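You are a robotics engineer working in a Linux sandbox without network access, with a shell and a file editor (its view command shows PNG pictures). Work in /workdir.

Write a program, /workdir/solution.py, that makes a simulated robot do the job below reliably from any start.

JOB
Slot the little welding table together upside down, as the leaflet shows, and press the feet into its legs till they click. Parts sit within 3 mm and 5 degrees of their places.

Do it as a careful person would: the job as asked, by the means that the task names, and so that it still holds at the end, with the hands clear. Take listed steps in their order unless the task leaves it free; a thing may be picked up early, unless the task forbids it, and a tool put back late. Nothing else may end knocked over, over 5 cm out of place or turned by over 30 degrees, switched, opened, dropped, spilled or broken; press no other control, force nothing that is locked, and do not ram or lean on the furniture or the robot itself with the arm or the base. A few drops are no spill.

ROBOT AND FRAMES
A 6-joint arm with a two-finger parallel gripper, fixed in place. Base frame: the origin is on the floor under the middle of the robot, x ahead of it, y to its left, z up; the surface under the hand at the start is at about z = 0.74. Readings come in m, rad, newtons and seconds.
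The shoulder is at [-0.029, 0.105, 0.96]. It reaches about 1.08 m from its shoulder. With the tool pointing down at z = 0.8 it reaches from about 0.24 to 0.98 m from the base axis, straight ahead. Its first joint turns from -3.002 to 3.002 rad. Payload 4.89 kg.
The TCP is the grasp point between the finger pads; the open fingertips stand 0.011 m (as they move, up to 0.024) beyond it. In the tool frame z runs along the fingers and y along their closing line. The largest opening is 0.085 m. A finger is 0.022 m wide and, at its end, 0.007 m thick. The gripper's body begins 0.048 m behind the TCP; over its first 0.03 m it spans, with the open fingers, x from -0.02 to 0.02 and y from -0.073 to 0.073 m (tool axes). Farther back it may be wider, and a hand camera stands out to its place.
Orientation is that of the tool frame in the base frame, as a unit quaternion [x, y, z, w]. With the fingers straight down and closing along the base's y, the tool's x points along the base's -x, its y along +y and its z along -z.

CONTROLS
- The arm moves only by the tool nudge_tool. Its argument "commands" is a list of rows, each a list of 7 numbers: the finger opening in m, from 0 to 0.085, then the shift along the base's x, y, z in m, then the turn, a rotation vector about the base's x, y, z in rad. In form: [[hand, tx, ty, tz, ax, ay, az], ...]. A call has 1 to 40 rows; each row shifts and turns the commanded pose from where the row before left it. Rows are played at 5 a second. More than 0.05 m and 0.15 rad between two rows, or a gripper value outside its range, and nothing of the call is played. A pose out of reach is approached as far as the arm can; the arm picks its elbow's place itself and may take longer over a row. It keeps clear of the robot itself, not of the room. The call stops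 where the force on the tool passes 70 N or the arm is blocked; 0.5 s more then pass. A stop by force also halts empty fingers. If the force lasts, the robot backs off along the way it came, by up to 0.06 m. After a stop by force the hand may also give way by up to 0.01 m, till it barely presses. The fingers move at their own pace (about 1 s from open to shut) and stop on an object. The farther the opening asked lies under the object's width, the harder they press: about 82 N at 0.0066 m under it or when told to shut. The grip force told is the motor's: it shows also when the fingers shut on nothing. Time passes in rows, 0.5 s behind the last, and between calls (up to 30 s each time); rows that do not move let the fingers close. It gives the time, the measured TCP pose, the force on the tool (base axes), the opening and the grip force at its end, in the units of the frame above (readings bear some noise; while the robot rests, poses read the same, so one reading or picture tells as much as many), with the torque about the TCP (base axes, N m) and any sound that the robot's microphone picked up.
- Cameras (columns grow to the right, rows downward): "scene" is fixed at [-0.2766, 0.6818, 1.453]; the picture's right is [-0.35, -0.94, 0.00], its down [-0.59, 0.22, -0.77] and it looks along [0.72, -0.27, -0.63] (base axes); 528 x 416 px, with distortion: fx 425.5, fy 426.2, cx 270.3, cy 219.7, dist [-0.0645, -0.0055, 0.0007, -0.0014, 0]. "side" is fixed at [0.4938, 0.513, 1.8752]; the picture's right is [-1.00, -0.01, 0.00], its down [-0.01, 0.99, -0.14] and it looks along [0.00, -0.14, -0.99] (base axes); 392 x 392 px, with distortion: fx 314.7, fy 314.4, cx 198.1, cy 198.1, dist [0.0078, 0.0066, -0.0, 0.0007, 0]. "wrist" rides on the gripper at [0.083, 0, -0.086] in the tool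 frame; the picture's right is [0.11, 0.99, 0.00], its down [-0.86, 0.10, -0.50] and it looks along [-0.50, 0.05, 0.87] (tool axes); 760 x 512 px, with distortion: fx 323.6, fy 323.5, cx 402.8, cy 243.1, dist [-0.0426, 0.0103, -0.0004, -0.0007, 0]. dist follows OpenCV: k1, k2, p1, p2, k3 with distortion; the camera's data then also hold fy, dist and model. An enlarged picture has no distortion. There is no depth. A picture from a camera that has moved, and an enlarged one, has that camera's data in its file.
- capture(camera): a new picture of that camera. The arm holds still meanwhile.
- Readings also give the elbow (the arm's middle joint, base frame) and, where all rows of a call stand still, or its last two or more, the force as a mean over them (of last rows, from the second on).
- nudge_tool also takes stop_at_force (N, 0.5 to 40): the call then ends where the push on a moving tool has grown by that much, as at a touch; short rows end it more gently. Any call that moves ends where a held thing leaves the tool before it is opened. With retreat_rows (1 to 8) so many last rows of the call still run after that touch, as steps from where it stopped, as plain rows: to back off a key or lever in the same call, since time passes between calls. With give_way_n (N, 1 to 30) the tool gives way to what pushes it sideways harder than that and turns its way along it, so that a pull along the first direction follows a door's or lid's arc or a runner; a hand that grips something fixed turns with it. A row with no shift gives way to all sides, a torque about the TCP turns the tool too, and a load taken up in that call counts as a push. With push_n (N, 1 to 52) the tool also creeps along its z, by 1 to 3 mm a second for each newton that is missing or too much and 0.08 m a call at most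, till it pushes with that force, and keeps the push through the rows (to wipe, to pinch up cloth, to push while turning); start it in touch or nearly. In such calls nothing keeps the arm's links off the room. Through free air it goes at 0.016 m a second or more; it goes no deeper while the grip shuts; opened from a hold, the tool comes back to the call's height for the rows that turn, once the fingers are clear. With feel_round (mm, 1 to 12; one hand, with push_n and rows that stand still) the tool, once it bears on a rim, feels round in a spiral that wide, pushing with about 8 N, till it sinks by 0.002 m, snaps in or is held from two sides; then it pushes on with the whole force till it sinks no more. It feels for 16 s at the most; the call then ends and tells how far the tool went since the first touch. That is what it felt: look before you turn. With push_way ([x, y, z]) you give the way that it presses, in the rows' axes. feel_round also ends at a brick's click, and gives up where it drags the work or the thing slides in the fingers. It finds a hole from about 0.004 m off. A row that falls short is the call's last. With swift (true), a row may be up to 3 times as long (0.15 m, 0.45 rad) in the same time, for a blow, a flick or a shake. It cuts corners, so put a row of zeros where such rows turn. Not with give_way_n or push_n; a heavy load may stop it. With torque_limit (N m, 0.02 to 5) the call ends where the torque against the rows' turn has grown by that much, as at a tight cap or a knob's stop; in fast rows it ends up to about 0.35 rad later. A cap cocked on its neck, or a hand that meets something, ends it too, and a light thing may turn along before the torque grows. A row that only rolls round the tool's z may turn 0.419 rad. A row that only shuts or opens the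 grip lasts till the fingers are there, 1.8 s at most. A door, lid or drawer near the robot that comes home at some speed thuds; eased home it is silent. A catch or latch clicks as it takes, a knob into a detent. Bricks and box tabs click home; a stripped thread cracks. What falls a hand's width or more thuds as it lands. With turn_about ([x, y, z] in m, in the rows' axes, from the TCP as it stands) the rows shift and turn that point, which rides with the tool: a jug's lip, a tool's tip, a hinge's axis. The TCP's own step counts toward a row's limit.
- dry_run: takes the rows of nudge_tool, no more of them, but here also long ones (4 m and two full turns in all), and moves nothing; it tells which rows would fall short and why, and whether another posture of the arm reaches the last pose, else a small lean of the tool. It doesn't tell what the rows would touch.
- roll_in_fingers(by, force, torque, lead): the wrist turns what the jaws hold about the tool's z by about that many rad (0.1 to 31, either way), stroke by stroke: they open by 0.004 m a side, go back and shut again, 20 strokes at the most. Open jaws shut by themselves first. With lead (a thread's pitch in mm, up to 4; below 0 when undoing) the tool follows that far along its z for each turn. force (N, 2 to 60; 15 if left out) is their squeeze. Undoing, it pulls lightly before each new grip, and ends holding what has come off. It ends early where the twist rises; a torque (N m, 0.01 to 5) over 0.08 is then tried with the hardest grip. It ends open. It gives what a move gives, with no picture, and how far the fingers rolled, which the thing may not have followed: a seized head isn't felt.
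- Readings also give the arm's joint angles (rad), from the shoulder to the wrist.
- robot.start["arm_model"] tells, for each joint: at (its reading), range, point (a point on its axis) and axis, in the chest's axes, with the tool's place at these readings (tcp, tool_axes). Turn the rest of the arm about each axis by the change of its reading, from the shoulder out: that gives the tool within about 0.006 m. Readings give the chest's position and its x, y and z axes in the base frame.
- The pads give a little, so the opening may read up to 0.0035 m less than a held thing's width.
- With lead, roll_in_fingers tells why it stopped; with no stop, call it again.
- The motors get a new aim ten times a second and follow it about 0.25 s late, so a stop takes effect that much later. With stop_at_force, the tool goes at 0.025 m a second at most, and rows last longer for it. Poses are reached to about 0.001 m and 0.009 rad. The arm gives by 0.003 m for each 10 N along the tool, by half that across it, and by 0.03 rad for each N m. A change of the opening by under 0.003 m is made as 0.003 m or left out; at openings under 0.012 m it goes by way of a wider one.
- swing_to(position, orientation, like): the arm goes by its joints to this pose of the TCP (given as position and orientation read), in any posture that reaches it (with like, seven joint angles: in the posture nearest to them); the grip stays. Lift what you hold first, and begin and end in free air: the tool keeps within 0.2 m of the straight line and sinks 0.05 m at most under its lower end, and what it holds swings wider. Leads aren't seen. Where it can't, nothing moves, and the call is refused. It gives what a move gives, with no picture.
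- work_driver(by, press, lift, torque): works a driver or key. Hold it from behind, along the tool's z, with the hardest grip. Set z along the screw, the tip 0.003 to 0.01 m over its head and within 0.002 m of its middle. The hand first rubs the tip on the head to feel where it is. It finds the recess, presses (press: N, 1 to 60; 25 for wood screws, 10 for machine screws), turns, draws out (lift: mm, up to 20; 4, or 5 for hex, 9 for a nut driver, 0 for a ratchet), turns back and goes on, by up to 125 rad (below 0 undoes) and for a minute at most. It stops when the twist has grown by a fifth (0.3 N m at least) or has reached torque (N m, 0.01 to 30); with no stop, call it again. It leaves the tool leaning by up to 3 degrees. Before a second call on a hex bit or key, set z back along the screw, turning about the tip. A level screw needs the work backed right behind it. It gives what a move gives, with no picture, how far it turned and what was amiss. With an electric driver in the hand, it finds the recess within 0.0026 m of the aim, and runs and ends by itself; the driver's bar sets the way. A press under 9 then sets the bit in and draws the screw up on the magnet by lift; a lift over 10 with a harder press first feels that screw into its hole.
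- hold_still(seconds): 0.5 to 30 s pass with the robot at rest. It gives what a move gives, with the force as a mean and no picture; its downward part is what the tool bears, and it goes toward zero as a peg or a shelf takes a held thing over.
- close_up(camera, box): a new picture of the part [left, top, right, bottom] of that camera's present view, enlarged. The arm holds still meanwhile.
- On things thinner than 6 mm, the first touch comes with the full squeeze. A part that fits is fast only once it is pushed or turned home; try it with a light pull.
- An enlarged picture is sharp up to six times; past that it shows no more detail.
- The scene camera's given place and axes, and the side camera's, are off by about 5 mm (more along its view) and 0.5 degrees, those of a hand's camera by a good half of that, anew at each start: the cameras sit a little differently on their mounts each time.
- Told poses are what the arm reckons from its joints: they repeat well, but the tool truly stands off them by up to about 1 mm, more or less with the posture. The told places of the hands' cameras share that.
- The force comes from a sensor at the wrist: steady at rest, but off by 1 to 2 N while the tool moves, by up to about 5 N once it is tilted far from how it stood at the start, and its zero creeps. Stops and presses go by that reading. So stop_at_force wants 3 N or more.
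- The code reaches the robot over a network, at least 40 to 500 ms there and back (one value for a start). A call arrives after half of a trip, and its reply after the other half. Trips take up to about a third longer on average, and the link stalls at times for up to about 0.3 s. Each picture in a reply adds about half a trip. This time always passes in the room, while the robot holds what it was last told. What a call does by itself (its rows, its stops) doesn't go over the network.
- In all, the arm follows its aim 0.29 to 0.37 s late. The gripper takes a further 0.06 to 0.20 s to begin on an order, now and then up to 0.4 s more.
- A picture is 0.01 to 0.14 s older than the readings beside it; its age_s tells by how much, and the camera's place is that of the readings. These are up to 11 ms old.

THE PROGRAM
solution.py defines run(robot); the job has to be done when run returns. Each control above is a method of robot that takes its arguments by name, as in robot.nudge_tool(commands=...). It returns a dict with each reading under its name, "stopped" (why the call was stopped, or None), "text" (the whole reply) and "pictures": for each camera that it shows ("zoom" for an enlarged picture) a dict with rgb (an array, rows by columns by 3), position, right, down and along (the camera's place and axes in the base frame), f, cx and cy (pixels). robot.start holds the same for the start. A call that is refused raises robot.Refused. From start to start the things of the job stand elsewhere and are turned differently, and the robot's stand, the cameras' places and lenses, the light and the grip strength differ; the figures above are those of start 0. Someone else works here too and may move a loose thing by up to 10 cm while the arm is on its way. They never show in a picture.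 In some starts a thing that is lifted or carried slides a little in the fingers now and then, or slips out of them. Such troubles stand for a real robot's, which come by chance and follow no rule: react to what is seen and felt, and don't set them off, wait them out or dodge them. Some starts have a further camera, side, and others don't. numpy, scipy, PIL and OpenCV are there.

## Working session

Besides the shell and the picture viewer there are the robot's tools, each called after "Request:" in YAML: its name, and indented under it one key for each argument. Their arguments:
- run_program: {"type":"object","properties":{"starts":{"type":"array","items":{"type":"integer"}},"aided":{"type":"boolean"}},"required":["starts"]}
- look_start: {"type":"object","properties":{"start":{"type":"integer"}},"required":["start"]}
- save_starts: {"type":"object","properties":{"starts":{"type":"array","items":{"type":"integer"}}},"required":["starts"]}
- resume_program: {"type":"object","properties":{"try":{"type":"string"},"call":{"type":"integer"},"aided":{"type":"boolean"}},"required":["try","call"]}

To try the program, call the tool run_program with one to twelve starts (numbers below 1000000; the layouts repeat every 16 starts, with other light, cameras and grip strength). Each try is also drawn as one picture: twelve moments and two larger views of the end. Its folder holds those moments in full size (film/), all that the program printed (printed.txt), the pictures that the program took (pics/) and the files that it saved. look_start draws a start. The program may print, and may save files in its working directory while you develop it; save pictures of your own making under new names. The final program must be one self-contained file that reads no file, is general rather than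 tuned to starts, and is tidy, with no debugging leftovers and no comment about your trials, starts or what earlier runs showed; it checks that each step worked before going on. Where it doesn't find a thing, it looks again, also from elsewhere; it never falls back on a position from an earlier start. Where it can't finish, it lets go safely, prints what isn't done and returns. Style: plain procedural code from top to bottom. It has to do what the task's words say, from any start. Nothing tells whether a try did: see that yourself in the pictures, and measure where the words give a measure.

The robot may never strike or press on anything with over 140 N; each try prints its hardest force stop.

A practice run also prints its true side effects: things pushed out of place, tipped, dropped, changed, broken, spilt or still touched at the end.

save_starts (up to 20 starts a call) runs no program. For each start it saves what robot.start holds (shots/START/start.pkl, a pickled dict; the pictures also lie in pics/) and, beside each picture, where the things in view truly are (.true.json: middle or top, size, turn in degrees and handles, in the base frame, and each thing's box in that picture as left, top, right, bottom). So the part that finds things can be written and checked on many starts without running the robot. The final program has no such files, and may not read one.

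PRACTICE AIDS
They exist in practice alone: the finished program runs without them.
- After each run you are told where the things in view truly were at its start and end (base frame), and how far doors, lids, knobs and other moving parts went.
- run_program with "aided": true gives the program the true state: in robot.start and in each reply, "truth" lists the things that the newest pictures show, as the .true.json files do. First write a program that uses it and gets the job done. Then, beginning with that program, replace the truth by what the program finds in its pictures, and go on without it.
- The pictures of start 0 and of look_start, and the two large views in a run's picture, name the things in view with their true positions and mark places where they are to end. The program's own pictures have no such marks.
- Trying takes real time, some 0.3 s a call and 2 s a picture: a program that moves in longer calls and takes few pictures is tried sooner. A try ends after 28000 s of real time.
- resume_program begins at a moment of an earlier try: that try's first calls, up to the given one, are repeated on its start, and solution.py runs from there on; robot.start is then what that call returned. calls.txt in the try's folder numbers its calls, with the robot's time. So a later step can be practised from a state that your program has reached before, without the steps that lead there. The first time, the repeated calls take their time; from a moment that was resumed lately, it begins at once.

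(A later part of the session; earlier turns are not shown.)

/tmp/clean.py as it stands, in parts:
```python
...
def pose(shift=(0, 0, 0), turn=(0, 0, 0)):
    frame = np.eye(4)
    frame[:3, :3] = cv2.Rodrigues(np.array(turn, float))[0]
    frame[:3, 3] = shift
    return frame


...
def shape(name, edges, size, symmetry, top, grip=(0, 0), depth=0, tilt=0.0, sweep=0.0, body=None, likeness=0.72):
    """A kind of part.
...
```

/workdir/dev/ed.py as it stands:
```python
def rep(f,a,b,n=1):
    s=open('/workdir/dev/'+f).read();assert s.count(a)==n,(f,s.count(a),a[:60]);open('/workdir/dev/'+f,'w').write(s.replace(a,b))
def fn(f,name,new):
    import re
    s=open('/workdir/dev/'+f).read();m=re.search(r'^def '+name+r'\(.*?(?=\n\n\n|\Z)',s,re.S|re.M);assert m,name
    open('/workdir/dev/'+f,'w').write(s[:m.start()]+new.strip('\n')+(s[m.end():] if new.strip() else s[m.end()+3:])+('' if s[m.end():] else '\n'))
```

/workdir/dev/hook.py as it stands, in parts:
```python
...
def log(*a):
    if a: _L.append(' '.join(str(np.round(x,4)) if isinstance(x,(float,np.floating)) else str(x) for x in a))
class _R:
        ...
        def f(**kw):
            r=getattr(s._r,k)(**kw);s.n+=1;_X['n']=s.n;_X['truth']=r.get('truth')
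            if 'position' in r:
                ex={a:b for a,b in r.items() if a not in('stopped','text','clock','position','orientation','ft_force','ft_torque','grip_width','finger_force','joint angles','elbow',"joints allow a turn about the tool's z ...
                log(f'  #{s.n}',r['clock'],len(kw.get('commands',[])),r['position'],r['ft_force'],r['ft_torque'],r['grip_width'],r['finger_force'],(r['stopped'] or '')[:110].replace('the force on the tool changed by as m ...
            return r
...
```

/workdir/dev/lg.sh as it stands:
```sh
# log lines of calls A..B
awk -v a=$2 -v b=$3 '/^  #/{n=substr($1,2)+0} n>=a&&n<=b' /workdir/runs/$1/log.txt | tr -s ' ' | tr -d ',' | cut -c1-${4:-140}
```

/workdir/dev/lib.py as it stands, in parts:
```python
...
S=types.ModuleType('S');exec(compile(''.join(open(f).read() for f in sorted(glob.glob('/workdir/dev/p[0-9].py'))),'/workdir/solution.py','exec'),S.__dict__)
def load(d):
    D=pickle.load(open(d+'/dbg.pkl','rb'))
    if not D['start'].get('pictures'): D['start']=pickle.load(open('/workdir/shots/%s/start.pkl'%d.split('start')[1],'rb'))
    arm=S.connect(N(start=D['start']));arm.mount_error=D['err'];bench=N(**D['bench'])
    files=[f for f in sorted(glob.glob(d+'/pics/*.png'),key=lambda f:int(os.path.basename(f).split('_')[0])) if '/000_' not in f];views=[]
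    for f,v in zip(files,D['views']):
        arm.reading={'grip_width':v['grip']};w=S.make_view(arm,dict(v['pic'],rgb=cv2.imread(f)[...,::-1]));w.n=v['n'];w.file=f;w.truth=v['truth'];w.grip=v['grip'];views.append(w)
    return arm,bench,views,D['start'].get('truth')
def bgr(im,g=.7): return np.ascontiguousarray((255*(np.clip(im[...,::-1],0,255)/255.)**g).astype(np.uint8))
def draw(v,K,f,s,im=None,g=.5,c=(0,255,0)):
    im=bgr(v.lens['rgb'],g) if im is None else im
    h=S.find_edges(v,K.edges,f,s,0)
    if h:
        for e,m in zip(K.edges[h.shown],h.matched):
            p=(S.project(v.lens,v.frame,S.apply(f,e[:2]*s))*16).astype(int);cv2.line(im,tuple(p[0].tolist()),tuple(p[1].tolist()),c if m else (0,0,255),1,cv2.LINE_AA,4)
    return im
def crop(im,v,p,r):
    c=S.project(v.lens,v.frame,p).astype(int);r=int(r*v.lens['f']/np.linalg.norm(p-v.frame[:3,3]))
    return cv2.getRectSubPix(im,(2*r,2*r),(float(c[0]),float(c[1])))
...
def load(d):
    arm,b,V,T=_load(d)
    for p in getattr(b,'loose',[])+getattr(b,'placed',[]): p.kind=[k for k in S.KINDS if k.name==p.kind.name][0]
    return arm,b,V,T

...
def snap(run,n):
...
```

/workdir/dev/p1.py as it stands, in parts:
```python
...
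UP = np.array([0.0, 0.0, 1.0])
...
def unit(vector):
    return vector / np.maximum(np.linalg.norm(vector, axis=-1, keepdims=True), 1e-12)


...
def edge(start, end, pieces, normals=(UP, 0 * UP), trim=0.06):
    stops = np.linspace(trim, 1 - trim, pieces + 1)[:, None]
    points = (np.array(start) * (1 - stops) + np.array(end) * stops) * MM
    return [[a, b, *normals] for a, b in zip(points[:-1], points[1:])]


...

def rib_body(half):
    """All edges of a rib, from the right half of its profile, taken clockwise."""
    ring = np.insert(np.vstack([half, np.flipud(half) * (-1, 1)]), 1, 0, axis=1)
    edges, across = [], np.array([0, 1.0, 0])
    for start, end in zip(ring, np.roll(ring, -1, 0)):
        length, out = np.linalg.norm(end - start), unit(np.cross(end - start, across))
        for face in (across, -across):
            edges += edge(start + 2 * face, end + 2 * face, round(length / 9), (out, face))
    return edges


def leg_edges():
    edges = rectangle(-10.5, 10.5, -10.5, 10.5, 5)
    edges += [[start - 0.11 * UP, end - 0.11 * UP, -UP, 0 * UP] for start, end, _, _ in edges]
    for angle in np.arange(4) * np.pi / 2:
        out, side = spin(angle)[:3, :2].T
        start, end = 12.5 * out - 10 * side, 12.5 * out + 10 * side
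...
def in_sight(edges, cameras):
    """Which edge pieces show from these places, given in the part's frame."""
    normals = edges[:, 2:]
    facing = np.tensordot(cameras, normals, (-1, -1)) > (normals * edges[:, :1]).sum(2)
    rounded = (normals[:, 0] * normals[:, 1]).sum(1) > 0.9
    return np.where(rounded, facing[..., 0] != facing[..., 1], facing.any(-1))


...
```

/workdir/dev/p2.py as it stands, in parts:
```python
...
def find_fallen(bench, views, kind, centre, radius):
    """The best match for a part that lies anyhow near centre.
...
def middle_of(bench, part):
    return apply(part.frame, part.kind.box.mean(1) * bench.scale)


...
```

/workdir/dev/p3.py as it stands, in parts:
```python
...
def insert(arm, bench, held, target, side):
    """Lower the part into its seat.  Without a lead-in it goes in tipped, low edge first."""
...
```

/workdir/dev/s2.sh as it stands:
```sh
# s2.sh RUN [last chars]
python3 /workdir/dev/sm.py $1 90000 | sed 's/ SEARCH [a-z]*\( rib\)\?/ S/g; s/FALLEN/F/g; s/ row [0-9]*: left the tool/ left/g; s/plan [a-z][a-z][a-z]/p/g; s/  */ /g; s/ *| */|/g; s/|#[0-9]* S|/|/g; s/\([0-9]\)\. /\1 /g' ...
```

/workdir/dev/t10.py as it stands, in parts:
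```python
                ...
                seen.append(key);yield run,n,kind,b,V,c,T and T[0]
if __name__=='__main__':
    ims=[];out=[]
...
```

Request:
run_program:
  starts: [201,212,213,214,215,216,217,218,219,220,221,222]
  aided: true

```text
start 201: the program ran to its end; ended at 965 s after 504 calls; force stops 0; side effects: none; picture: runs/031_start201/film.png
truly, at the start (base frame, m): long rib middle [0.289, 0.676, 0.759], turned -44.0 degrees; cross rib middle [0.703, 0.349, 0.762], turned -44.0 degrees; table leg middle [0.399, 0.872, 0.786], turned -68.0 degrees; long rib middle [0.315, 0.702, 0.759], turned -44.0 degrees; cross rib middle [0.722, 0.316, 0.762], turned -45.0 degrees; table leg middle [0.409, 0.81, 0.786], turned -48.0 degrees; long rib middle [0.34, 0.729, 0.759], turned -44.0 degrees; cross rib middle [0.756, 0.298, 0.762], turned -44.0 degrees; table leg middle [0.426, 0.759, 0.786], turned -38.0 degrees; long rib middle [0.366, 0.755, 0.759], turned -44.0 degrees; cross rib middle [0.783, 0.272, 0.762], turned -44.0 degrees; table leg middle [0.452, 0.648, 0.786], turned -80.0 degrees; rubber foot middle [0.817, 0.525, 0.746], turned 32.0 degrees; rubber foot middle [0.447, 0.481, 0.746], turned 29.0 degrees; rubber foot middle [0.757, 0.508, 0.746], turned -88.0 degrees; rubber foot middle [0.927, 0.457, 0.746], turned -81.0 degrees
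truly, at the end (base frame, m): long rib middle [0.54, 0.499, 0.754], turned -57.0 degrees; cross rib middle [0.537, 0.581, 0.757], turned -57.0 degrees; table leg middle [0.669, 0.483, 0.794], turned -57.0 degrees; long rib middle [0.516, 0.483, 0.754], turned -57.0 degrees; cross rib middle [0.521, 0.604, 0.757], turned -57.0 degrees; table leg middle [0.576, 0.624, 0.794], turned -57.0 degrees; long rib middle [0.611, 0.545, 0.754], turned -57.0 degrees; cross rib middle [0.614, 0.463, 0.757], turned -57.0 degrees; table leg middle [0.482, 0.562, 0.794], turned -57.0 degrees; long rib middle [0.634, 0.561, 0.754], turned -57.0 degrees; cross rib middle [0.629, 0.44, 0.757], turned -57.0 degrees; table leg middle [0.575, 0.421, 0.794], turned -57.0 degrees; rubber foot middle [0.575, 0.421, 0.847], turned 44.0 degrees; rubber foot middle [0.482, 0.562, 0.847], turned 24.0 degrees; rubber foot middle [0.576, 0.624, 0.847], turned -111.0 degrees; rubber foot middle [0.669, 0.483, 0.847], turned -68.0 degrees

start 212: the program ran to its end; ended at 1222 s after 538 calls; force stops 0; side effects: none; picture: runs/031_start212/film.png
truly, at the start (base frame, m): long rib middle [0.196, 0.73, 0.774], turned -47.0 degrees; cross rib middle [0.596, 0.391, 0.777], turned -47.0 degrees; table leg middle [0.223, 0.927, 0.803], turned -57.0 degrees; long rib middle [0.225, 0.757, 0.774], turned -47.0 degrees; cross rib middle [0.623, 0.362, 0.777], turned -47.0 degrees; table leg middle [0.473, 0.928, 0.803], turned -49.0 degrees; long rib middle [0.254, 0.784, 0.774], turned -47.0 degrees; cross rib middle [0.65, 0.333, 0.777], turned -47.0 degrees; table leg middle [0.335, 0.82, 0.803], turned -51.0 degrees; long rib middle [0.283, 0.811, 0.774], turned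 -47.0 degrees; cross rib middle [0.677, 0.305, 0.777], turned -47.0 degrees; table leg middle [0.53, 0.745, 0.803], turned -32.0 degrees; rubber foot middle [0.824, 0.341, 0.76], turned -166.0 degrees; rubber foot middle [0.615, 0.455, 0.76], turned 96.0 degrees; rubber foot middle [0.667, 0.602, 0.76], turned -115.0 degrees; rubber foot middle [0.46, 0.381, 0.76], turned -51.0 degrees
truly, at the end (base frame, m): long rib middle [0.397, 0.559, 0.769], turned -99.0 degrees; cross rib middle [0.453, 0.626, 0.773], turned -99.0 degrees; table leg middle [0.368, 0.474, 0.811], turned -9.0 degrees; long rib middle [0.368, 0.564, 0.769], turned -99.0 degrees; cross rib middle [0.458, 0.655, 0.773], turned -99.0 degrees; table leg middle [0.487, 0.454, 0.811], turned -9.0 degrees; long rib middle [0.487, 0.545, 0.769], turned -99.0 degrees; cross rib middle [0.43, 0.478, 0.773], turned -99.0 degrees; table leg middle [0.516, 0.631, 0.811], turned -9.0 degrees; long rib middle [0.516, 0.54, 0.769], turned -99.0 degrees; cross rib middle [0.425, 0.448, 0.773], turned -99.0 degrees; table leg middle [0.397, 0.651, 0.811], turned -9.0 degrees; rubber foot middle [0.397, 0.651, 0.868], turned -102.0 degrees; rubber foot middle [0.487, 0.454, 0.868], turned 67.0 degrees; rubber foot middle [0.516, 0.631, 0.868], turned -73.0 degrees; rubber foot middle [0.368, 0.474, 0.868], turned 7.0 degrees

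start 213: the program ran to its end; ended at 1383 s after 659 calls; force stops 0; side effects: none; picture: runs/031_start213/film.png
truly, at the start (base frame, m): long rib middle [0.071, 0.681, 0.76], turned -40.0 degrees; cross rib middle [0.509, 0.394, 0.763], turned -40.0 degrees; table leg middle [0.169, 0.957, 0.79], turned -55.0 degrees; long rib middle [0.097, 0.712, 0.76], turned -40.0 degrees; cross rib middle [0.54, 0.368, 0.763], turned -40.0 degrees; table leg middle [0.239, 0.867, 0.79], turned -65.0 degrees; long rib middle [0.123, 0.742, 0.76], turned -40.0 degrees; cross rib middle [0.571, 0.342, 0.763], turned -40.0 degrees; table leg middle [0.371, 0.771, 0.79], turned -44.0 degrees; long rib middle [0.149, 0.773, 0.76], turned -40.0 degrees; cross rib middle [0.602, 0.317, 0.763], turned -40.0 degrees; table leg middle [0.318, 0.753, 0.79], turned -39.0 degrees; rubber foot middle [0.634, 0.582, 0.746], turned -156.0 degrees; rubber foot middle [0.598, 0.198, 0.746], turned -37.0 degrees; rubber foot middle [0.776, 0.358, 0.746], turned 147.0 degrees; rubber foot middle [0.603, 0.487, 0.746], turned -82.0 degrees
truly, at the end (base frame, m): long rib middle [0.382, 0.584, 0.755], turned -175.0 degrees; cross rib middle [0.462, 0.544, 0.758], turned 5.0 degrees; table leg middle [0.3, 0.47, 0.798], turned -85.0 degrees; long rib middle [0.38, 0.614, 0.755], turned -175.0 degrees; cross rib middle [0.493, 0.547, 0.758], turned 5.0 degrees; table leg middle [0.29, 0.592, 0.798], turned 5.0 degrees; long rib middle [0.39, 0.492, 0.755], turned -175.0 degrees; cross rib middle [0.31, 0.532, 0.758], turned 5.0 degrees; table leg middle [0.483, 0.485, 0.798], turned -85.0 degrees; long rib middle [0.392, 0.461, 0.755], turned -175.0 degrees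; cross rib middle [0.279, 0.529, 0.758], turned 5.0 degrees; table leg middle [0.473, 0.607, 0.798], turned -85.0 degrees; rubber foot middle [0.29, 0.592, 0.856], turned -97.0 degrees; rubber foot middle [0.3, 0.47, 0.856], turned -30.0 degrees; rubber foot middle [0.483, 0.485, 0.856], turned 139.0 degrees; rubber foot middle [0.473, 0.607, 0.856], turned -140.0 degrees

start 214: the program ran to its end; ended at 1297 s after 502 calls; force stops 0; side effects: none; picture: runs/031_start214/film.png
truly, at the start (base frame, m): long rib middle [0.226, 0.58, 0.763], turned -49.0 degrees; cross rib middle [0.613, 0.23, 0.767], turned -49.0 degrees; table leg middle [0.451, 0.824, 0.794], turned -67.0 degrees; long rib middle [0.257, 0.607, 0.763], turned -49.0 degrees; cross rib middle [0.641, 0.199, 0.767], turned -49.0 degrees; table leg middle [0.439, 0.727, 0.794], turned -44.0 degrees; long rib middle [0.288, 0.634, 0.763], turned -49.0 degrees; cross rib middle [0.668, 0.168, 0.767], turned -49.0 degrees; table leg middle [0.384, 0.66, 0.794], turned -73.0 degrees; long rib middle [0.32, 0.661, 0.763], turned -49.0 degrees; cross rib middle [0.686, 0.129, 0.767], turned -48.0 degrees; table leg middle [0.446, 0.625, 0.794], turned -32.0 degrees; rubber foot middle [0.77, 0.269, 0.748], turned -151.0 degrees; rubber foot middle [0.832, 0.019, 0.748], turned 121.0 degrees; rubber foot middle [0.44, 0.243, 0.748], turned 28.0 degrees; rubber foot middle [0.877, 0.402, 0.748], turned 24.0 degrees
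truly, at the end (base frame, m): long rib middle [0.453, 0.399, 0.758], turned 123.0 degrees; cross rib middle [0.45, 0.491, 0.761], turned -57.0 degrees; table leg middle [0.597, 0.38, 0.802], turned -57.0 degrees; long rib middle [0.426, 0.382, 0.758], turned 123.0 degrees; cross rib middle [0.433, 0.517, 0.761], turned -57.0 degrees; table leg middle [0.389, 0.47, 0.802], turned -57.0 degrees; long rib middle [0.533, 0.45, 0.758], turned 123.0 degrees; cross rib middle [0.535, 0.359, 0.761], turned -57.0 degrees; table leg middle [0.495, 0.538, 0.802], turned -57.0 degrees; long rib middle [0.559, 0.467, 0.758], turned 123.0 degrees; cross rib middle [0.552, 0.332, 0.761], turned -57.0 degrees; table leg middle [0.491, 0.312, 0.802], turned -57.0 degrees; rubber foot middle [0.495, 0.538, 0.862], turned -129.0 degrees; rubber foot middle [0.491, 0.312, 0.862], turned 154.0 degrees; rubber foot middle [0.389, 0.47, 0.862], turned 45.0 degrees; rubber foot middle [0.597, 0.38, 0.862], turned -38.0 degrees

start 215: the program ran to its end; ended at 1147 s after 495 calls; force stops 0; side effects: none; picture: runs/031_start215/film.png
truly, at the start (base frame, m): long rib middle [0.241, 0.714, 0.774], turned -49.0 degrees; cross rib middle [0.629, 0.357, 0.777], turned -49.0 degrees; table leg middle [0.314, 0.957, 0.801], turned -89.0 degrees; long rib middle [0.269, 0.739, 0.774], turned -49.0 degrees; cross rib middle [0.654, 0.329, 0.777], turned -49.0 degrees; table leg middle [0.446, 0.848, 0.801], turned -35.0 degrees; long rib middle [0.297, 0.763, 0.774], turned -49.0 degrees; cross rib middle [0.678, 0.301, 0.777], turned -49.0 degrees; table leg middle [0.501, 0.805, 0.801], turned -89.0 degrees; long rib middle [0.325, 0.788, 0.774], turned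 -49.0 degrees; cross rib middle [0.703, 0.273, 0.777], turned -49.0 degrees; table leg middle [0.384, 0.635, 0.801], turned -64.0 degrees; rubber foot middle [0.726, 0.509, 0.761], turned 89.0 degrees; rubber foot middle [0.467, 0.333, 0.761], turned -66.0 degrees; rubber foot middle [0.627, 0.14, 0.761], turned -37.0 degrees; rubber foot middle [0.844, 0.268, 0.761], turned 150.0 degrees
truly, at the end (base frame, m): long rib middle [0.535, 0.56, 0.769], turned 157.0 degrees; cross rib middle [0.487, 0.627, 0.772], turned -23.0 degrees; table leg middle [0.653, 0.617, 0.809], turned -114.0 degrees; long rib middle [0.524, 0.534, 0.769], turned 156.0 degrees; cross rib middle [0.461, 0.638, 0.772], turned -23.0 degrees; table leg middle [0.608, 0.513, 0.809], turned -23.0 degrees; long rib middle [0.569, 0.638, 0.769], turned 156.0 degrees; cross rib middle [0.617, 0.57, 0.772], turned -23.0 degrees; table leg middle [0.498, 0.685, 0.809], turned -113.0 degrees; long rib middle [0.58, 0.664, 0.769], turned 156.0 degrees; cross rib middle [0.643, 0.559, 0.772], turned -23.0 degrees; table leg middle [0.452, 0.58, 0.809], turned -23.0 degrees; rubber foot middle [0.498, 0.685, 0.862], turned 129.0 degrees; rubber foot middle [0.608, 0.513, 0.862], turned -12.0 degrees; rubber foot middle [0.452, 0.58, 0.862], turned 32.0 degrees; rubber foot middle [0.653, 0.617, 0.862], turned -145.0 degrees

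start 216: the program ran to its end; ended at 959 s after 463 calls; force stops 0; side effects: none; picture: runs/031_start216/film.png
truly, at the start (base frame, m): long rib middle [0.262, 0.612, 0.771], turned -46.0 degrees; cross rib middle [0.663, 0.275, 0.775], turned -46.0 degrees; table leg middle [0.48, 0.833, 0.8], turned -38.0 degrees; long rib middle [0.29, 0.639, 0.771], turned -46.0 degrees; cross rib middle [0.69, 0.247, 0.775], turned -46.0 degrees; table leg middle [0.394, 0.774, 0.8], turned -70.0 degrees; long rib middle [0.319, 0.666, 0.771], turned -46.0 degrees; cross rib middle [0.717, 0.218, 0.775], turned -46.0 degrees; table leg middle [0.483, 0.627, 0.8], turned -48.0 degrees; long rib middle [0.347, 0.694, 0.771], turned -46.0 degrees; cross rib middle [0.745, 0.19, 0.775], turned -46.0 degrees; table leg middle [0.612, 0.625, 0.8], turned -93.0 degrees; rubber foot middle [0.503, 0.723, 0.758], turned 157.0 degrees; rubber foot middle [0.512, 0.274, 0.758], turned -154.0 degrees; rubber foot middle [0.773, 0.486, 0.758], turned 153.0 degrees; rubber foot middle [0.744, 0.416, 0.758], turned -2.0 degrees
truly, at the end (base frame, m): long rib middle [0.544, 0.39, 0.766], turned 173.0 degrees; cross rib middle [0.653, 0.422, 0.77], turned -7.0 degrees; table leg middle [0.646, 0.484, 0.808], turned -97.0 degrees; long rib middle [0.54, 0.36, 0.766], turned 173.0 degrees; cross rib middle [0.475, 0.444, 0.77], turned -7.0 degrees; table leg middle [0.468, 0.505, 0.808], turned -7.0 degrees; long rib middle [0.555, 0.48, 0.766], turned 173.0 degrees; cross rib middle [0.446, 0.447, 0.77], turned -7.0 degrees; table leg middle [0.453, 0.386, 0.808], turned -97.0 degrees; long rib middle [0.559, 0.509, 0.766], turned 173.0 degrees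; cross rib middle [0.624, 0.425, 0.77], turned -7.0 degrees; table leg middle [0.631, 0.364, 0.808], turned -97.0 degrees; rubber foot middle [0.468, 0.505, 0.865], turned -168.0 degrees; rubber foot middle [0.453, 0.386, 0.865], turned -176.0 degrees; rubber foot middle [0.631, 0.364, 0.865], turned 126.0 degrees; rubber foot middle [0.646, 0.484, 0.865], turned -22.0 degrees

start 217: the program ran to its end; ended at 1167 s after 533 calls; force stops 0; side effects: none; picture: runs/031_start217/film.png
truly, at the start (base frame, m): long rib middle [0.289, 0.676, 0.759], turned -44.0 degrees; cross rib middle [0.703, 0.349, 0.762], turned -44.0 degrees; table leg middle [0.399, 0.872, 0.786], turned -68.0 degrees; long rib middle [0.315, 0.702, 0.759], turned -44.0 degrees; cross rib middle [0.722, 0.316, 0.762], turned -45.0 degrees; table leg middle [0.409, 0.81, 0.786], turned -48.0 degrees; long rib middle [0.34, 0.729, 0.759], turned -44.0 degrees; cross rib middle [0.756, 0.298, 0.762], turned -44.0 degrees; table leg middle [0.426, 0.759, 0.786], turned -38.0 degrees; long rib middle [0.366, 0.755, 0.759], turned -44.0 degrees; cross rib middle [0.783, 0.272, 0.762], turned -44.0 degrees; table leg middle [0.452, 0.648, 0.786], turned -80.0 degrees; rubber foot middle [0.817, 0.525, 0.746], turned 32.0 degrees; rubber foot middle [0.447, 0.481, 0.746], turned 29.0 degrees; rubber foot middle [0.757, 0.508, 0.746], turned -88.0 degrees; rubber foot middle [0.927, 0.457, 0.746], turned -81.0 degrees
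truly, at the end (base frame, m): long rib middle [0.539, 0.498, 0.754], turned -57.0 degrees; cross rib middle [0.536, 0.58, 0.757], turned -56.0 degrees; table leg middle [0.668, 0.482, 0.794], turned -57.0 degrees; long rib middle [0.516, 0.483, 0.754], turned -57.0 degrees; cross rib middle [0.521, 0.603, 0.757], turned -57.0 degrees; table leg middle [0.576, 0.623, 0.794], turned -56.0 degrees; long rib middle [0.61, 0.545, 0.754], turned -57.0 degrees; cross rib middle [0.614, 0.463, 0.757], turned -56.0 degrees; table leg middle [0.481, 0.561, 0.794], turned -56.0 degrees; long rib middle [0.633, 0.56, 0.754], turned -57.0 degrees; cross rib middle [0.629, 0.44, 0.757], turned -56.0 degrees; table leg middle [0.574, 0.42, 0.794], turned -57.0 degrees; rubber foot middle [0.574, 0.42, 0.847], turned 38.0 degrees; rubber foot middle [0.481, 0.561, 0.847], turned 17.0 degrees; rubber foot middle [0.576, 0.623, 0.847], turned -113.0 degrees; rubber foot middle [0.668, 0.482, 0.847], turned -68.0 degrees

start 218: the program ran to its end; ended at 947 s after 438 calls; force stops 0; side effects: none; picture: runs/031_start218/film.png
truly, at the start (base frame, m): long rib middle [0.341, 0.67, 0.763], turned -42.0 degrees; cross rib middle [0.765, 0.368, 0.767], turned -42.0 degrees; table leg middle [0.346, 0.885, 0.794], turned -49.0 degrees; long rib middle [0.369, 0.701, 0.763], turned -42.0 degrees; cross rib middle [0.796, 0.339, 0.767], turned -42.0 degrees; table leg middle [0.457, 0.804, 0.794], turned -24.0 degrees; long rib middle [0.398, 0.732, 0.763], turned -42.0 degrees; cross rib middle [0.827, 0.311, 0.767], turned -42.0 degrees; table leg middle [0.489, 0.761, 0.794], turned -26.0 degrees; long rib middle [0.426, 0.763, 0.763], turned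 -42.0 degrees; cross rib middle [0.858, 0.282, 0.767], turned -42.0 degrees; table leg middle [0.533, 0.75, 0.794], turned -31.0 degrees; rubber foot middle [1.024, 0.359, 0.748], turned -129.0 degrees; rubber foot middle [0.917, 0.404, 0.748], turned 127.0 degrees; rubber foot middle [0.619, 0.394, 0.748], turned 117.0 degrees; rubber foot middle [0.933, 0.235, 0.748], turned -166.0 degrees
truly, at the end (base frame, m): long rib middle [0.621, 0.53, 0.758], turned 128.0 degrees; cross rib middle [0.61, 0.623, 0.762], turned -52.0 degrees; table leg middle [0.77, 0.523, 0.803], turned -52.0 degrees; long rib middle [0.596, 0.51, 0.758], turned 128.0 degrees; cross rib middle [0.591, 0.648, 0.762], turned -52.0 degrees; table leg middle [0.669, 0.445, 0.803], turned -52.0 degrees; long rib middle [0.698, 0.59, 0.758], turned 128.0 degrees; cross rib middle [0.709, 0.496, 0.762], turned -52.0 degrees; table leg middle [0.55, 0.596, 0.803], turned 38.0 degrees; long rib middle [0.723, 0.609, 0.758], turned 128.0 degrees; cross rib middle [0.728, 0.472, 0.762], turned -52.0 degrees; table leg middle [0.652, 0.675, 0.803], turned -52.0 degrees; rubber foot middle [0.77, 0.523, 0.863], turned -110.0 degrees; rubber foot middle [0.669, 0.445, 0.863], turned 153.0 degrees; rubber foot middle [0.652, 0.675, 0.863], turned 159.0 degrees; rubber foot middle [0.55, 0.596, 0.863], turned -137.0 degrees

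start 219: the program ran to its end; ended at 1065 s after 468 calls; force stops 0; side effects: none; picture: runs/031_start219/film.png
truly, at the start (base frame, m): long rib middle [0.316, 0.593, 0.759], turned -55.0 degrees; cross rib middle [0.66, 0.199, 0.762], turned -55.0 degrees; table leg middle [0.407, 0.791, 0.788], turned -36.0 degrees; long rib middle [0.349, 0.616, 0.759], turned -55.0 degrees; cross rib middle [0.683, 0.166, 0.762], turned -55.0 degrees; table leg middle [0.444, 0.686, 0.788], turned -65.0 degrees; long rib middle [0.382, 0.639, 0.759], turned -55.0 degrees; cross rib middle [0.706, 0.133, 0.762], turned -55.0 degrees; table leg middle [0.571, 0.699, 0.788], turned -81.0 degrees; long rib middle [0.415, 0.661, 0.759], turned -55.0 degrees; cross rib middle [0.729, 0.1, 0.762], turned -55.0 degrees; table leg middle [0.629, 0.59, 0.788], turned -35.0 degrees; rubber foot middle [0.754, 0.377, 0.745], turned -127.0 degrees; rubber foot middle [0.802, 0.24, 0.745], turned -160.0 degrees; rubber foot middle [0.983, 0.244, 0.745], turned -164.0 degrees; rubber foot middle [0.571, 0.038, 0.745], turned 172.0 degrees
truly, at the end (base frame, m): long rib middle [0.517, 0.393, 0.754], turned -110.0 degrees; cross rib middle [0.586, 0.449, 0.757], turned -110.0 degrees; table leg middle [0.535, 0.484, 0.797], turned -20.0 degrees; long rib middle [0.489, 0.404, 0.754], turned -110.0 degrees; cross rib middle [0.597, 0.478, 0.757], turned -110.0 degrees; table leg middle [0.472, 0.313, 0.797], turned -110.0 degrees; long rib middle [0.604, 0.362, 0.754], turned -110.0 degrees; cross rib middle [0.534, 0.306, 0.757], turned -110.0 degrees; table leg middle [0.587, 0.272, 0.797], turned -110.0 degrees; long rib middle [0.632, 0.351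, 0.754], turned -110.0 degrees; cross rib middle [0.524, 0.277, 0.757], turned -110.0 degrees; table leg middle [0.649, 0.442, 0.797], turned -20.0 degrees; rubber foot middle [0.649, 0.442, 0.854], turned -69.0 degrees; rubber foot middle [0.472, 0.313, 0.854], turned 170.0 degrees; rubber foot middle [0.587, 0.272, 0.854], turned 168.0 degrees; rubber foot middle [0.535, 0.484, 0.854], turned -99.0 degrees

start 220: the program ran to its end; ended at 901 s after 430 calls; force stops 0; side effects: none; picture: runs/031_start220/film.png
truly, at the start (base frame, m): long rib middle [0.192, 0.631, 0.763], turned -45.0 degrees; cross rib middle [0.605, 0.304, 0.767], turned -45.0 degrees; table leg middle [0.209, 0.856, 0.791], turned -41.0 degrees; long rib middle [0.219, 0.658, 0.763], turned -45.0 degrees; cross rib middle [0.631, 0.277, 0.767], turned -45.0 degrees; table leg middle [0.366, 0.842, 0.791], turned -64.0 degrees; long rib middle [0.246, 0.685, 0.763], turned -45.0 degrees; cross rib middle [0.658, 0.251, 0.767], turned -45.0 degrees; table leg middle [0.357, 0.715, 0.791], turned -2.0 degrees; long rib middle [0.272, 0.712, 0.763], turned -45.0 degrees; cross rib middle [0.685, 0.224, 0.767], turned -45.0 degrees; table leg middle [0.427, 0.674, 0.791], turned 9.0 degrees; rubber foot middle [0.413, 0.312, 0.75], turned -163.0 degrees; rubber foot middle [0.719, 0.421, 0.75], turned -169.0 degrees; rubber foot middle [0.642, 0.406, 0.75], turned 151.0 degrees; rubber foot middle [0.543, 0.289, 0.75], turned -156.0 degrees
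truly, at the end (base frame, m): long rib middle [0.486, 0.497, 0.758], turned 128.0 degrees; cross rib middle [0.476, 0.58, 0.762], turned -52.0 degrees; table leg middle [0.423, 0.556, 0.799], turned -52.0 degrees; long rib middle [0.463, 0.48, 0.758], turned 128.0 degrees; cross rib middle [0.459, 0.603, 0.762], turned -52.0 degrees; table leg middle [0.528, 0.421, 0.799], turned -52.0 degrees; long rib middle [0.555, 0.55, 0.758], turned 128.0 degrees; cross rib middle [0.565, 0.467, 0.762], turned -52.0 degrees; table leg middle [0.513, 0.627, 0.799], turned -52.0 degrees; long rib middle [0.577, 0.568, 0.758], turned 128.0 degrees; cross rib middle [0.582, 0.444, 0.762], turned -52.0 degrees; table leg middle [0.618, 0.491, 0.799], turned 38.0 degrees; rubber foot middle [0.513, 0.627, 0.853], turned -149.0 degrees; rubber foot middle [0.423, 0.556, 0.853], turned -153.0 degrees; rubber foot middle [0.528, 0.421, 0.853], turned 130.0 degrees; rubber foot middle [0.618, 0.491, 0.853], turned -84.0 degrees

start 221: the program ran to its end; ended at 956 s after 419 calls; force stops 0; side effects: none; picture: runs/031_start221/film.png
truly, at the start (base frame, m): long rib middle [0.183, 0.64, 0.77], turned -44.0 degrees; cross rib middle [0.597, 0.322, 0.774], turned -44.0 degrees; table leg middle [0.409, 0.785, 0.801], turned -26.0 degrees; long rib middle [0.212, 0.67, 0.77], turned -44.0 degrees; cross rib middle [0.626, 0.293, 0.774], turned -44.0 degrees; table leg middle [0.242, 0.81, 0.801], turned -91.0 degrees; long rib middle [0.241, 0.699, 0.77], turned -44.0 degrees; cross rib middle [0.656, 0.264, 0.774], turned -44.0 degrees; table leg middle [0.34, 0.733, 0.801], turned -48.0 degrees; long rib middle [0.27, 0.728, 0.77], turned -44.0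 degrees; cross rib middle [0.685, 0.235, 0.774], turned -44.0 degrees; table leg middle [0.387, 0.691, 0.801], turned -5.0 degrees; rubber foot middle [0.329, 0.393, 0.756], turned -133.0 degrees; rubber foot middle [0.574, 0.606, 0.756], turned 78.0 degrees; rubber foot middle [0.88, 0.285, 0.756], turned -64.0 degrees; rubber foot middle [0.433, 0.257, 0.756], turned -19.0 degrees
truly, at the end (base frame, m): long rib middle [0.446, 0.459, 0.765], turned 142.0 degrees; cross rib middle [0.414, 0.545, 0.769], turned -38.0 degrees; table leg middle [0.363, 0.504, 0.809], turned -38.0 degrees; long rib middle [0.427, 0.435, 0.765], turned 142.0 degrees; cross rib middle [0.389, 0.564, 0.769], turned -38.0 degrees; table leg middle [0.44, 0.604, 0.809], turned -128.0 degrees; long rib middle [0.504, 0.534, 0.765], turned 142.0 degrees; cross rib middle [0.537, 0.449, 0.769], turned -38.0 degrees; table leg middle [0.588, 0.49, 0.809], turned -38.0 degrees; long rib middle [0.523, 0.559, 0.765], turned 142.0 degrees; cross rib middle [0.562, 0.43, 0.769], turned -38.0 degrees; table leg middle [0.511, 0.389, 0.809], turned 52.0 degrees; rubber foot middle [0.44, 0.604, 0.868], turned -116.0 degrees; rubber foot middle [0.588, 0.49, 0.868], turned 84.0 degrees; rubber foot middle [0.511, 0.389, 0.868], turned -18.0 degrees; rubber foot middle [0.363, 0.504, 0.868], turned 19.0 degrees

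start 222: the program ran to its end; ended at 1410 s after 564 calls; force stops 0; side effects: none; picture: runs/031_start222/film.png
truly, at the start (base frame, m): long rib middle [0.373, 0.548, 0.767], turned -57.0 degrees; cross rib middle [0.704, 0.14, 0.771], turned -57.0 degrees; table leg middle [0.42, 0.756, 0.796], turned -33.0 degrees; long rib middle [0.406, 0.569, 0.767], turned -57.0 degrees; cross rib middle [0.725, 0.107, 0.771], turned -57.0 degrees; table leg middle [0.594, 0.647, 0.796], turned -37.0 degrees; long rib middle [0.438, 0.59, 0.767], turned -57.0 degrees; cross rib middle [0.741, 0.072, 0.771], turned -58.0 degrees; table leg middle [0.527, 0.613, 0.796], turned -46.0 degrees; long rib middle [0.47, 0.61, 0.767], turned -57.0 degrees; cross rib middle [0.768, 0.031, 0.771], turned -68.0 degrees; table leg middle [0.598, 0.593, 0.796], turned -79.0 degrees; rubber foot middle [0.75, 0.259, 0.754], turned -19.0 degrees; rubber foot middle [1.011, 0.164, 0.754], turned -133.0 degrees; rubber foot middle [0.688, -0.05, 0.754], turned -132.0 degrees; rubber foot middle [0.88, -0.034, 0.754], turned -11.0 degrees
truly, at the end (base frame, m): long rib middle [0.579, 0.312, 0.762], turned -96.0 degrees; cross rib middle [0.631, 0.379, 0.766], turned -97.0 degrees; table leg middle [0.574, 0.4, 0.803], turned -97.0 degrees; long rib middle [0.55, 0.315, 0.762], turned -97.0 degrees; cross rib middle [0.634, 0.408, 0.766], turned -97.0 degrees; table leg middle [0.555, 0.226, 0.803], turned -97.0 degrees; long rib middle [0.667, 0.302, 0.762], turned -97.0 degrees; cross rib middle [0.615, 0.234, 0.766], turned -97.0 degrees; table leg middle [0.691, 0.387, 0.803], turned -96.0 degrees; long rib middle [0.696, 0.299, 0.762], turned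 -97.0 degrees; cross rib middle [0.611, 0.205, 0.766], turned -97.0 degrees; table leg middle [0.671, 0.213, 0.803], turned -97.0 degrees; rubber foot middle [0.555, 0.226, 0.859], turned -18.0 degrees; rubber foot middle [0.671, 0.213, 0.859], turned -138.0 degrees; rubber foot middle [0.691, 0.387, 0.859], turned -117.0 degrees; rubber foot middle [0.574, 0.4, 0.859], turned -10.0 degrees
```

```bash
cd /workdir; sh dev/s2.sh 031 520 | sed 's/031_start//; s/plans/p/; s/clicks/c/; s/|#[0-9]* DONE//'
```

```text
201 p 16 grip 27.6 c 4|#171 look cro 1.0 1.4 0.0 2.4|#181 CHECK 0.99 -0.07 -0.22 0.29 1.1 -1.5 -0.9 0.|#334 NOCLICK -0.9 -1.0 20.8|#377 NOCLICK -1.1 -1.4 20.9|#424 NOCLICK -1.2 -0.7 21.1|#466 NOCLICK -1.5 -1.0 21.3|#482 CHECK 0.89 0.6 -0.45 1.82 1.7 0.8 1 0.|#487 NEWLEG 0.61 0.58 0.84 0.68 0|#504 FINAL 2 1.5 0.9 0 
212 p 18 grip 54.2 c 4|#258 left|#258 LOST cross rib 0.11|#273 CHECK 0.20 1.41 1.18 10.52 -145.4 7 -0.3 90.|#283 F 0.74 0.7 0.2 0.6 90.|#289 EDGE -5.99|#296 TIPPED 0.00|#300 REGRIP -2.75|#328 pushed cro 2.5002|#331 REGRIP 2.17|#501 look foo 0.0 0.3 -0.8 -0.0|#503 look foo 0.1 -0.4 0.8 0.0|#505 look foo 0.1 -0.6 0.8 -0.0|#538 FINAL 1.9 0.9 0.6 0 
213 p 19 grip 24.5 c 4|#193 NEWLEG 0.58 0.34 0.84 0.71 0|#263 CHECK 0.87 1.17 0.99 1.84 1.2 1.8 0.7 0.|#263 END 0.68 0.13|#263 END 0.58 0.13|#263 END 0.68 0.08|#358 NOCLICK -0.5 -1.5 35.3|#374 CHECK 0.90 1.19 0.25 3.49 1.2 1.8 2.2 0.|#402 NOCLICK -1.9 -1.3 33.8|#418 CHECK 0.89 1.16 0.4 3.01 1.2 1.8 2.2 0.|#446 NOCLICK -2.1 -1.0 34.3|#462 CHECK 0.88 1 0.27 3.19 1.2 1.8 2.2 0.|#489 NOCLICK -1.6 -2.4 30.9|#538 NOCLICK 0.0 -2.7 35.1|#586 NOCLICK -1.2 -3.7 35.2|#634 NOCLICK -2.2 -2.4 35.8|#659 FINAL 1.4 1.8 1.2 0 
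214 p 17 grip 71.4 c 4|#184 look cro 1.0 -0.8 -0.8 -2.4|#502 FINAL 1.5 2 1.7 0 
215 p 17 grip 62.5 c 4|#80 pushed lon 2.0013|#235 look cro 0.8 -1.1 0.1 -2.4|#245 CHECK 0.93 0.51 0.25 -0.8 0.6 0.4 0.1 0.|#374 pushed foo 2.0424|#412 NOCLICK -0.3 -1.3 33.9|#449 pushed foo 2.1104|#478 pushed foo 2.1421|#495 FINAL 1.7 1.1 0.7 0 
216 p 18 grip 82.3 c 4|#144 left|#144 STUCK False|#207 pushed cro 2.4554|#214 p 0.88 0.0 -71|#232 LEVER True|#392 pushed foo 2.0181|#419 pushed foo 2.2228|#447 pushed foo 2.2187|#463 FINAL 0.8 0.7 0.7 0 
217 p 20 grip 28.3 c 4|#99 left|#99 LOST long rib 0.08|#114 CHECK 0.18 -1.3 0.59 8.79 0.2 18.7 -8.5 90.|#124 F 0.90 0.1 1.9 0.6 90.|#130 EDGE -0.71|#135 SHIFTED True 0|#150 F 0.93 0.1 0.3 0.5 90.|#150 p 0.98 0.0 0|#156 EDGE -5.99|#163 TIPPED 0.00|#167 REGRIP 11.28|#193 left|#193 STUCK False|#203 p 0.68 0.0 -67|#220 LEVER True|#291 pushed cro 15.5202|#294 REGRIP 15.77|#308 look cro 0.9 1.8 0.3 2.2|#318 CHECK 0.83 -0 0.26 0.27 0.4 0.2 0.1 0.|#533 FINAL 0.7 0.9 1.2 0 
218 p 16 grip 74.4 c 4|#152 MOVED|#158 CHECK 0.97 0.71 -0.34 -0.53 0.1 0.1 1.2 0.|#218 look cro 0.9 0.3 0.2 2.2|#222 MOVED|#228 CHECK 0.97 -0.52 -0 0.1 -0.9 0.5 1.5 0.|#438 FINAL 1.7 2 1.5 0 
219 p 17 grip 48.1 c 4|#76 left|#76 LOST long rib 0.11|#173 pushed cro 13.9511|#176 REGRIP 14.05|#468 FINAL 1.2 1.4 1 0 
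220 p 16 grip 70.9 c 4|#430 FINAL 1.7 2.1 0.6 0 
221 p 16 grip 94.0 c 4|#419 FINAL 1.9 1.7 0.5 0 
222 p 20 grip 43.1 c 4|#140 STUCK True|#147 look cro 1.0 0.0 -0.1 2.1|#211 p 0.9 0.0 -69|#229 LEVER True|#231 reach|#245 F 0.83 -0.7 0.2 5.2 4.|#245 PUSH 32.74 -60.74 0.|#262 F 0.83 -26.7 -201 -135.1 4.|#262 PUSH 28.71 18.21 0.|#279 F 0.76 -81.9 254.5 65.9 4.|#281 look cro 0.3 -0.5 -0.5 0.2|#283 look cro 0.2 -0.0 0.8 -0.2|#312 F 0.85 -38.2 -200.5 -144.5 4.|#312 PUSH 28.73 18.18 0.|#329 F 0.74 -111.2 266.2 59.3 4.|#363 F 0.83 0.5 0 -0.7 4.|#374 REGRIP 0.73|#564 FINAL 0.8 0.8 1 0 
```

```bash
cd /workdir/dev; cat > t27.py <<'E'
from lib import *
ims=[]
for n in (245,262,279):
    arm,b,views=snap('031_start222',n);p=[p for p in b.loose if p.fallen][0];v=views(n-4,n)[0];im=bgr(v.lens['rgb'],.6)
    K=N(edges=p.kind.body);draw(v,K,p.frame,b.scale,im);c=S.middle_of(b,p);print(c,b.height,p.frame[2,:3])
    ims.append(cv2.resize(crop(im,v,c,.11),(330,330),interpolation=cv2.INTER_AREA))
cv2.imwrite('foot.png',np.hstack(ims))
E
python3 t27.py; sh lg.sh 031_start222 246 251 100 | cut -d' ' -f1-2,5-10;  sh lg.sh 031_start222 264 268 100 | cut -d' ' -f1-2,5-10
```

```text
[0.76 0.03 0.78] 0.7433600702650127 [-0.08 -0.   -1.  ]
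[ 0.91 -0.16  0.77] 0.7433600702650127 [-0.01  0.53 -0.85]
[ 0.97 -0.15  0.77] 0.7433600702650127 [-0.09 -0.25  0.96]
 #246 [0.8454 0.013 0.9942] [0.2 -0.2 0.2]
 #247 [0.7513 0.0492 0.8326] [0.1 0.2 0.3]
 #248 [0.7516 0.0493 0.8035] [0.1 0.0 0.5]
 #249 [0.754 0.0438 0.8034] [-0.5 0.9 0.2]
 #250 [0.7538 0.0437 0.843] [-0.3 0.0 -0.1]
 #251 [0.7537 0.0437 0.9136] [0.5 -0.4 -0.4]
 #264 [0.8283 -0.2122 0.82] [0.3 -0.2 0.3]
 #265 [0.8288 -0.212 0.7904] [0.2 -0.1 0.4]
 #266 [0.8575 -0.193 0.7898] [0.1 -0.3 -0.1]
 #267 [0.8573 -0.1926 0.83] [0.2 -0.4 -0.2]
 #268 [0.8569 -0.1924 0.9128] [0.5 0.1 0.0]
```

View /workdir/dev/foot.png

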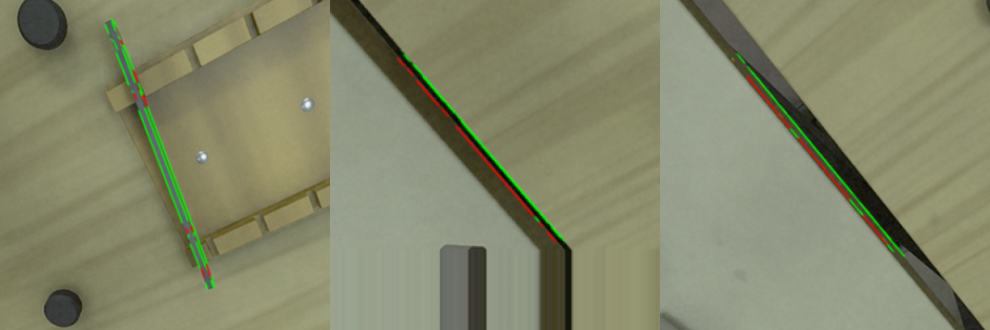

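```bash
cd /workdir/dev; cat t11.py; cat t13.py; ls -la sets_*.pkl | cut -c24-
```

```text
"""cache the sets of fallen-part views"""
from t10 import *
import sys
kind=sys.argv[1];out=[]
for run,n,k,b,V,c,t in sets(kind,[os.path.basename(d) for g in sys.argv[2:] for d in sorted(glob.glob('/workdir/runs/'+g+'*'))]):
    out.append((run,n,c,t))
    if t: print(run[2:],n,np.round(t['centre'],3),t['tilt'],round((t['centre'][2]-b.height)*1000),round(np.linalg.norm(t['centre']-c)*100),end=' | ')
print(len(out), out[0][3])
pickle.dump(out,open(f'sets_{kind}.pkl','wb'))
from lib import *
import time
kindname=sys.argv[1];sets=pickle.load(open(f'sets_{kindname}.pkl','rb'));out=[];ims=[];seen=set();t0=time.time();neg=0
for run,n,c,t in sets:
    if t:
        key=tuple(np.round(t['centre'],2))
        if np.linalg.norm(t['centre']-c)>.15 or key in seen: continue
        seen.add(key)
    else:
        neg+=1
        if neg>5: continue
    arm,b,views=snap(run,n-6);V=views(n-5,n)
    if not hasattr(b,'leaflet'): b.leaflet=b.fixtures[1:2]
    kind=[k for k in S.KINDS if kindname in k.name and S.missing(b,k)>=0 and (not t or k.name in t['name'])][0]
    p=S.find_fallen(b,V,kind,c,.2);m=S.middle_of(b,p);tilt=np.degrees(np.arccos(np.clip(p.frame[2,2],-1,1)))
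    if t:
        e=np.linalg.norm(t['centre']-m)*1000;dt=abs(tilt-t['tilt']);dt=min(dt,abs(180-tilt-t['tilt'])) if kind is S.LEG else dt
        bad=e>3 or dt>8 or p.merit<.72
        out.append(f"{p.merit:.2f}"+(f"[{run[1:3]}_{run[9:]}#{n} e{e:.0f} t{t['tilt']}/{tilt:.0f}]" if bad else ''))
        if bad and e<=10: ims.append(np.vstack([cv2.resize(crop(draw(v,N(edges=kind.body),p.frame,b.scale),v,np.array(t['centre']),np.ptp(kind.box,axis=1).max()*.6+.01),(120,120),interpolation=cv2.INTER_AREA) for v in V]))
    else: out.append(f'-{p.merit:.2f}')
    if (not t or e>10) and p.merit>.55: ims.append(np.vstack([cv2.resize(crop(draw(v,N(edges=kind.body),p.frame,b.scale,c=(255,255,0)),v,m,np.ptp(kind.box,axis=1).max()*.6+.01),(120,120),interpolation=cv2.INTER_AREA) for v in V]))
print(' '.join(out),round((time.time()-t0)/len(out)),'s each')
if ims: cv2.imwrite(f'/workdir/dev/{kindname}.png',np.hstack(ims[:12]))
t 10404 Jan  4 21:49 sets_foot.pkl
t  6153 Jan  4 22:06 sets_leg.pkl
t  2647 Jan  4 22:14 sets_rib.pkl
```

```bash
cd /workdir/dev; cat > b1.py <<'E'
"""b1.py: cache fallen-search sets of runs >=023 in sets/"""
from lib import *
os.makedirs('sets',exist_ok=True);cnt={}
for d in sorted(glob.glob('/workdir/runs/0*')):
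    run=os.path.basename(d)
    if int(run[:3])<int(sys.argv[1]) or not os.path.exists(d+'/log.txt'): continue
    pics=[];J=[];seen=set()
    for l in open(d+'/log.txt'):
        if 'picture' in l: pics.append(int(l.split()[0][1:]))
        if l.startswith('SEARCH'): kind=l[7:].strip()
        if l.lower().startswith('fallen'): J.append((kind,pics[-3],pics[-1],float(l.split()[1])))
    for kind,a,z,m in J:
        try: arm,b,views=snap(run,a);V=views(a,z)
        except Exception as e: continue
        if not V or not V[0].truth: continue
        A=sum(np.eye(3)-np.outer(r,r) for r in [v.tool[:3,:3]@S.pose(turn=(0,-.17,0))[:3,2] for v in V])
        v=V[0];r=v.frame[:3,:3]@[(v.image.shape[1]/2-v.lens['cx'])/v.lens['f'],(v.image.shape[0]/2-v.lens['cy'])/v.lens['f'],1]
        r=v.tool[:3,:3]@S.pose(turn=(0,-.17,0))[:3,2];c=v.frame[:3,3]+r*(b.height+.02-v.frame[2,3])/r[2]
        known=[S.middle_of(b,p) for p in b.loose+b.placed]
        T=[t for t in v.truth if kind in t['name'] and min(np.linalg.norm(t['centre']-k) for k in known)>.012]
        t=min(T,key=lambda t:np.linalg.norm(t['centre']-c)) if T else None
        dist=np.linalg.norm(t['centre']-c) if t else 1
        if .15<dist<.3 or (dist>=.3 and m<.5): continue
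        key=tuple(np.round(t['centre'],2)) if dist<.15 else tuple(np.round(c,2))
        if key in seen: continue
        seen.add(key);cnt[kind,bool(dist<.15)]=cnt.get((kind,bool(dist<.15)),0)+1
        for v in V: v.image=None;v.free=v.free.astype(np.uint8);v.truth=None
        pickle.dump((kind,b,V,c,t if dist<.15 else None,m),open(f'sets/{kind[-3:]}_{run[1:3]}_{run[9:]}_{z}.pkl','wb'))
print(cnt)
E
cat > b2.py <<'E'
"""b2.py rib|leg|oot: find_fallen on the cached sets"""
import os;os.environ['OMP_NUM_THREADS']=os.environ['OPENBLAS_NUM_THREADS']='1'
from lib import *
from multiprocessing import Pool
import time
cv2.setNumThreads(1)
def get(f):
    kind,b,V,c,t,m=pickle.load(open(f,'rb'));K=[k for k in S.KINDS if k.name==kind][0]
    for p in b.loose+b.placed: p.kind=[k for k in S.KINDS if k.name==p.kind.name][0]
    for v in V: v.image=cv2.GaussianBlur(v.lens['rgb'].astype(np.float32),(0,0),.7);v.free=v.free.astype(np.float32)
    b.ghosts=[];return K,b,V,c,t,m
def one(f):
    K,b,V,c,t,m=get(f);p=S.find_fallen(b,V,K,c,.2);name=f[9:-4]
    if not t: return 0,p.merit,m,name
    e=np.linalg.norm(t['centre']-S.middle_of(b,p))*1000;tilt=np.degrees(np.arccos(np.clip(p.frame[2,2],-1,1)))
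    return (1 if e<4.5 and abs(tilt-t['tilt'])<8 else 2),p.merit,m,f"{name} e{e:.0f} t{t['tilt']}/{tilt:.0f}"
if __name__=='__main__':
    t0=time.time();R=Pool(2).map(one,sorted(glob.glob(f'sets/{sys.argv[1]}*')),1)
    print('good',' '.join('%.2f(%.2f)'%r[1:3] for r in sorted(R) if r[0]==1).replace('0.','.'))
    print('neg',sum(r[0]==0 for r in R),' '.join('%.2f(%.2f)'%r[1:3]+(' '+r[3] if r[1]>.66 else '') for r in sorted(r for r in R if r[0]==0)[-9:]).replace('0.','.'))
    print('bad',' | '.join('%.2f(%.2f) %s'%r[1:] for r in R if r[0]==2),round(time.time()-t0),'s')
E
timeout 500 python3 b1.py 23
```

```text
{('long rib', True): 20, ('foot', True): 15, ('cross rib', True): 10, ('foot', False): 2, ('leg', True): 17, ('cross rib', False): 2}
```

```bash
cd /workdir/dev; cp p1.py bak5_p1.txt; python3 - <<'E'
from ed import *
fn('p1.py','rib_body','''def rib_body(half):
    """All edges of a rib, from the right half of its profile, taken clockwise.

    Those across its thickness are repeated to give them weight.
    """
    ring = np.insert(np.vstack([half, np.flipud(half) * (-1, 1)]), 1, 0, axis=1)
    edges, across = [], np.array([0, 1.0, 0])
    outs = unit(np.cross(np.roll(ring, -1, 0) - ring, across))
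    for start, end, out, before in zip(ring, np.roll(ring, -1, 0), outs, np.roll(outs, 1, 0)):
        pieces = round(np.linalg.norm(end - start) / 9)
        for face in (across, -across):
            edges += edge(start + 2 * face, end + 2 * face, pieces, (out, face))
        if start[2] in (0, -32) and abs(start[0]) > 38:
            edges += edge(start - 2 * across, start + 2 * across, 1, (UP * np.sign(out + before), 0 * UP)) * 3
    return edges
''')
rep('p1.py','''    return np.where(rounded, facing[..., 0] != facing[..., 1], facing.any(-1))''','''    end_on = np.abs(unit(cameras) @ unit(edges[:, 1] - edges[:, 0]).T) > 0.93
    return np.where(rounded, facing[..., 0] != facing[..., 1], facing.any(-1) & ~end_on)''')
E
timeout 570 python3 b2.py rib
```

```text
good .76(.75) .78(.75) .81(.76) .82(.81) .82(.83) .83(.89) .84(.74) .87(.87) .88(.89) .89(.89) .89(.90) .89(.89) .90(.90) .90(.90) .90(.90) .91(.91) .91(.84) .91(.90) .91(.92) .91(.92) .92(.83) .92(.92) .92(.92) .92(.92) .93(.93) .93(.93)
neg 2 .55(.56) .62(.53)
bad 0.61(0.80) 27_113_392 e15 t0/14 | 0.51(0.81) 27_113_77 e26 t3/88 | 0.70(0.57) 27_124_210 e7 t9/14 | 0.65(0.59) 29_201_166 e95 t10/15 324 s
```

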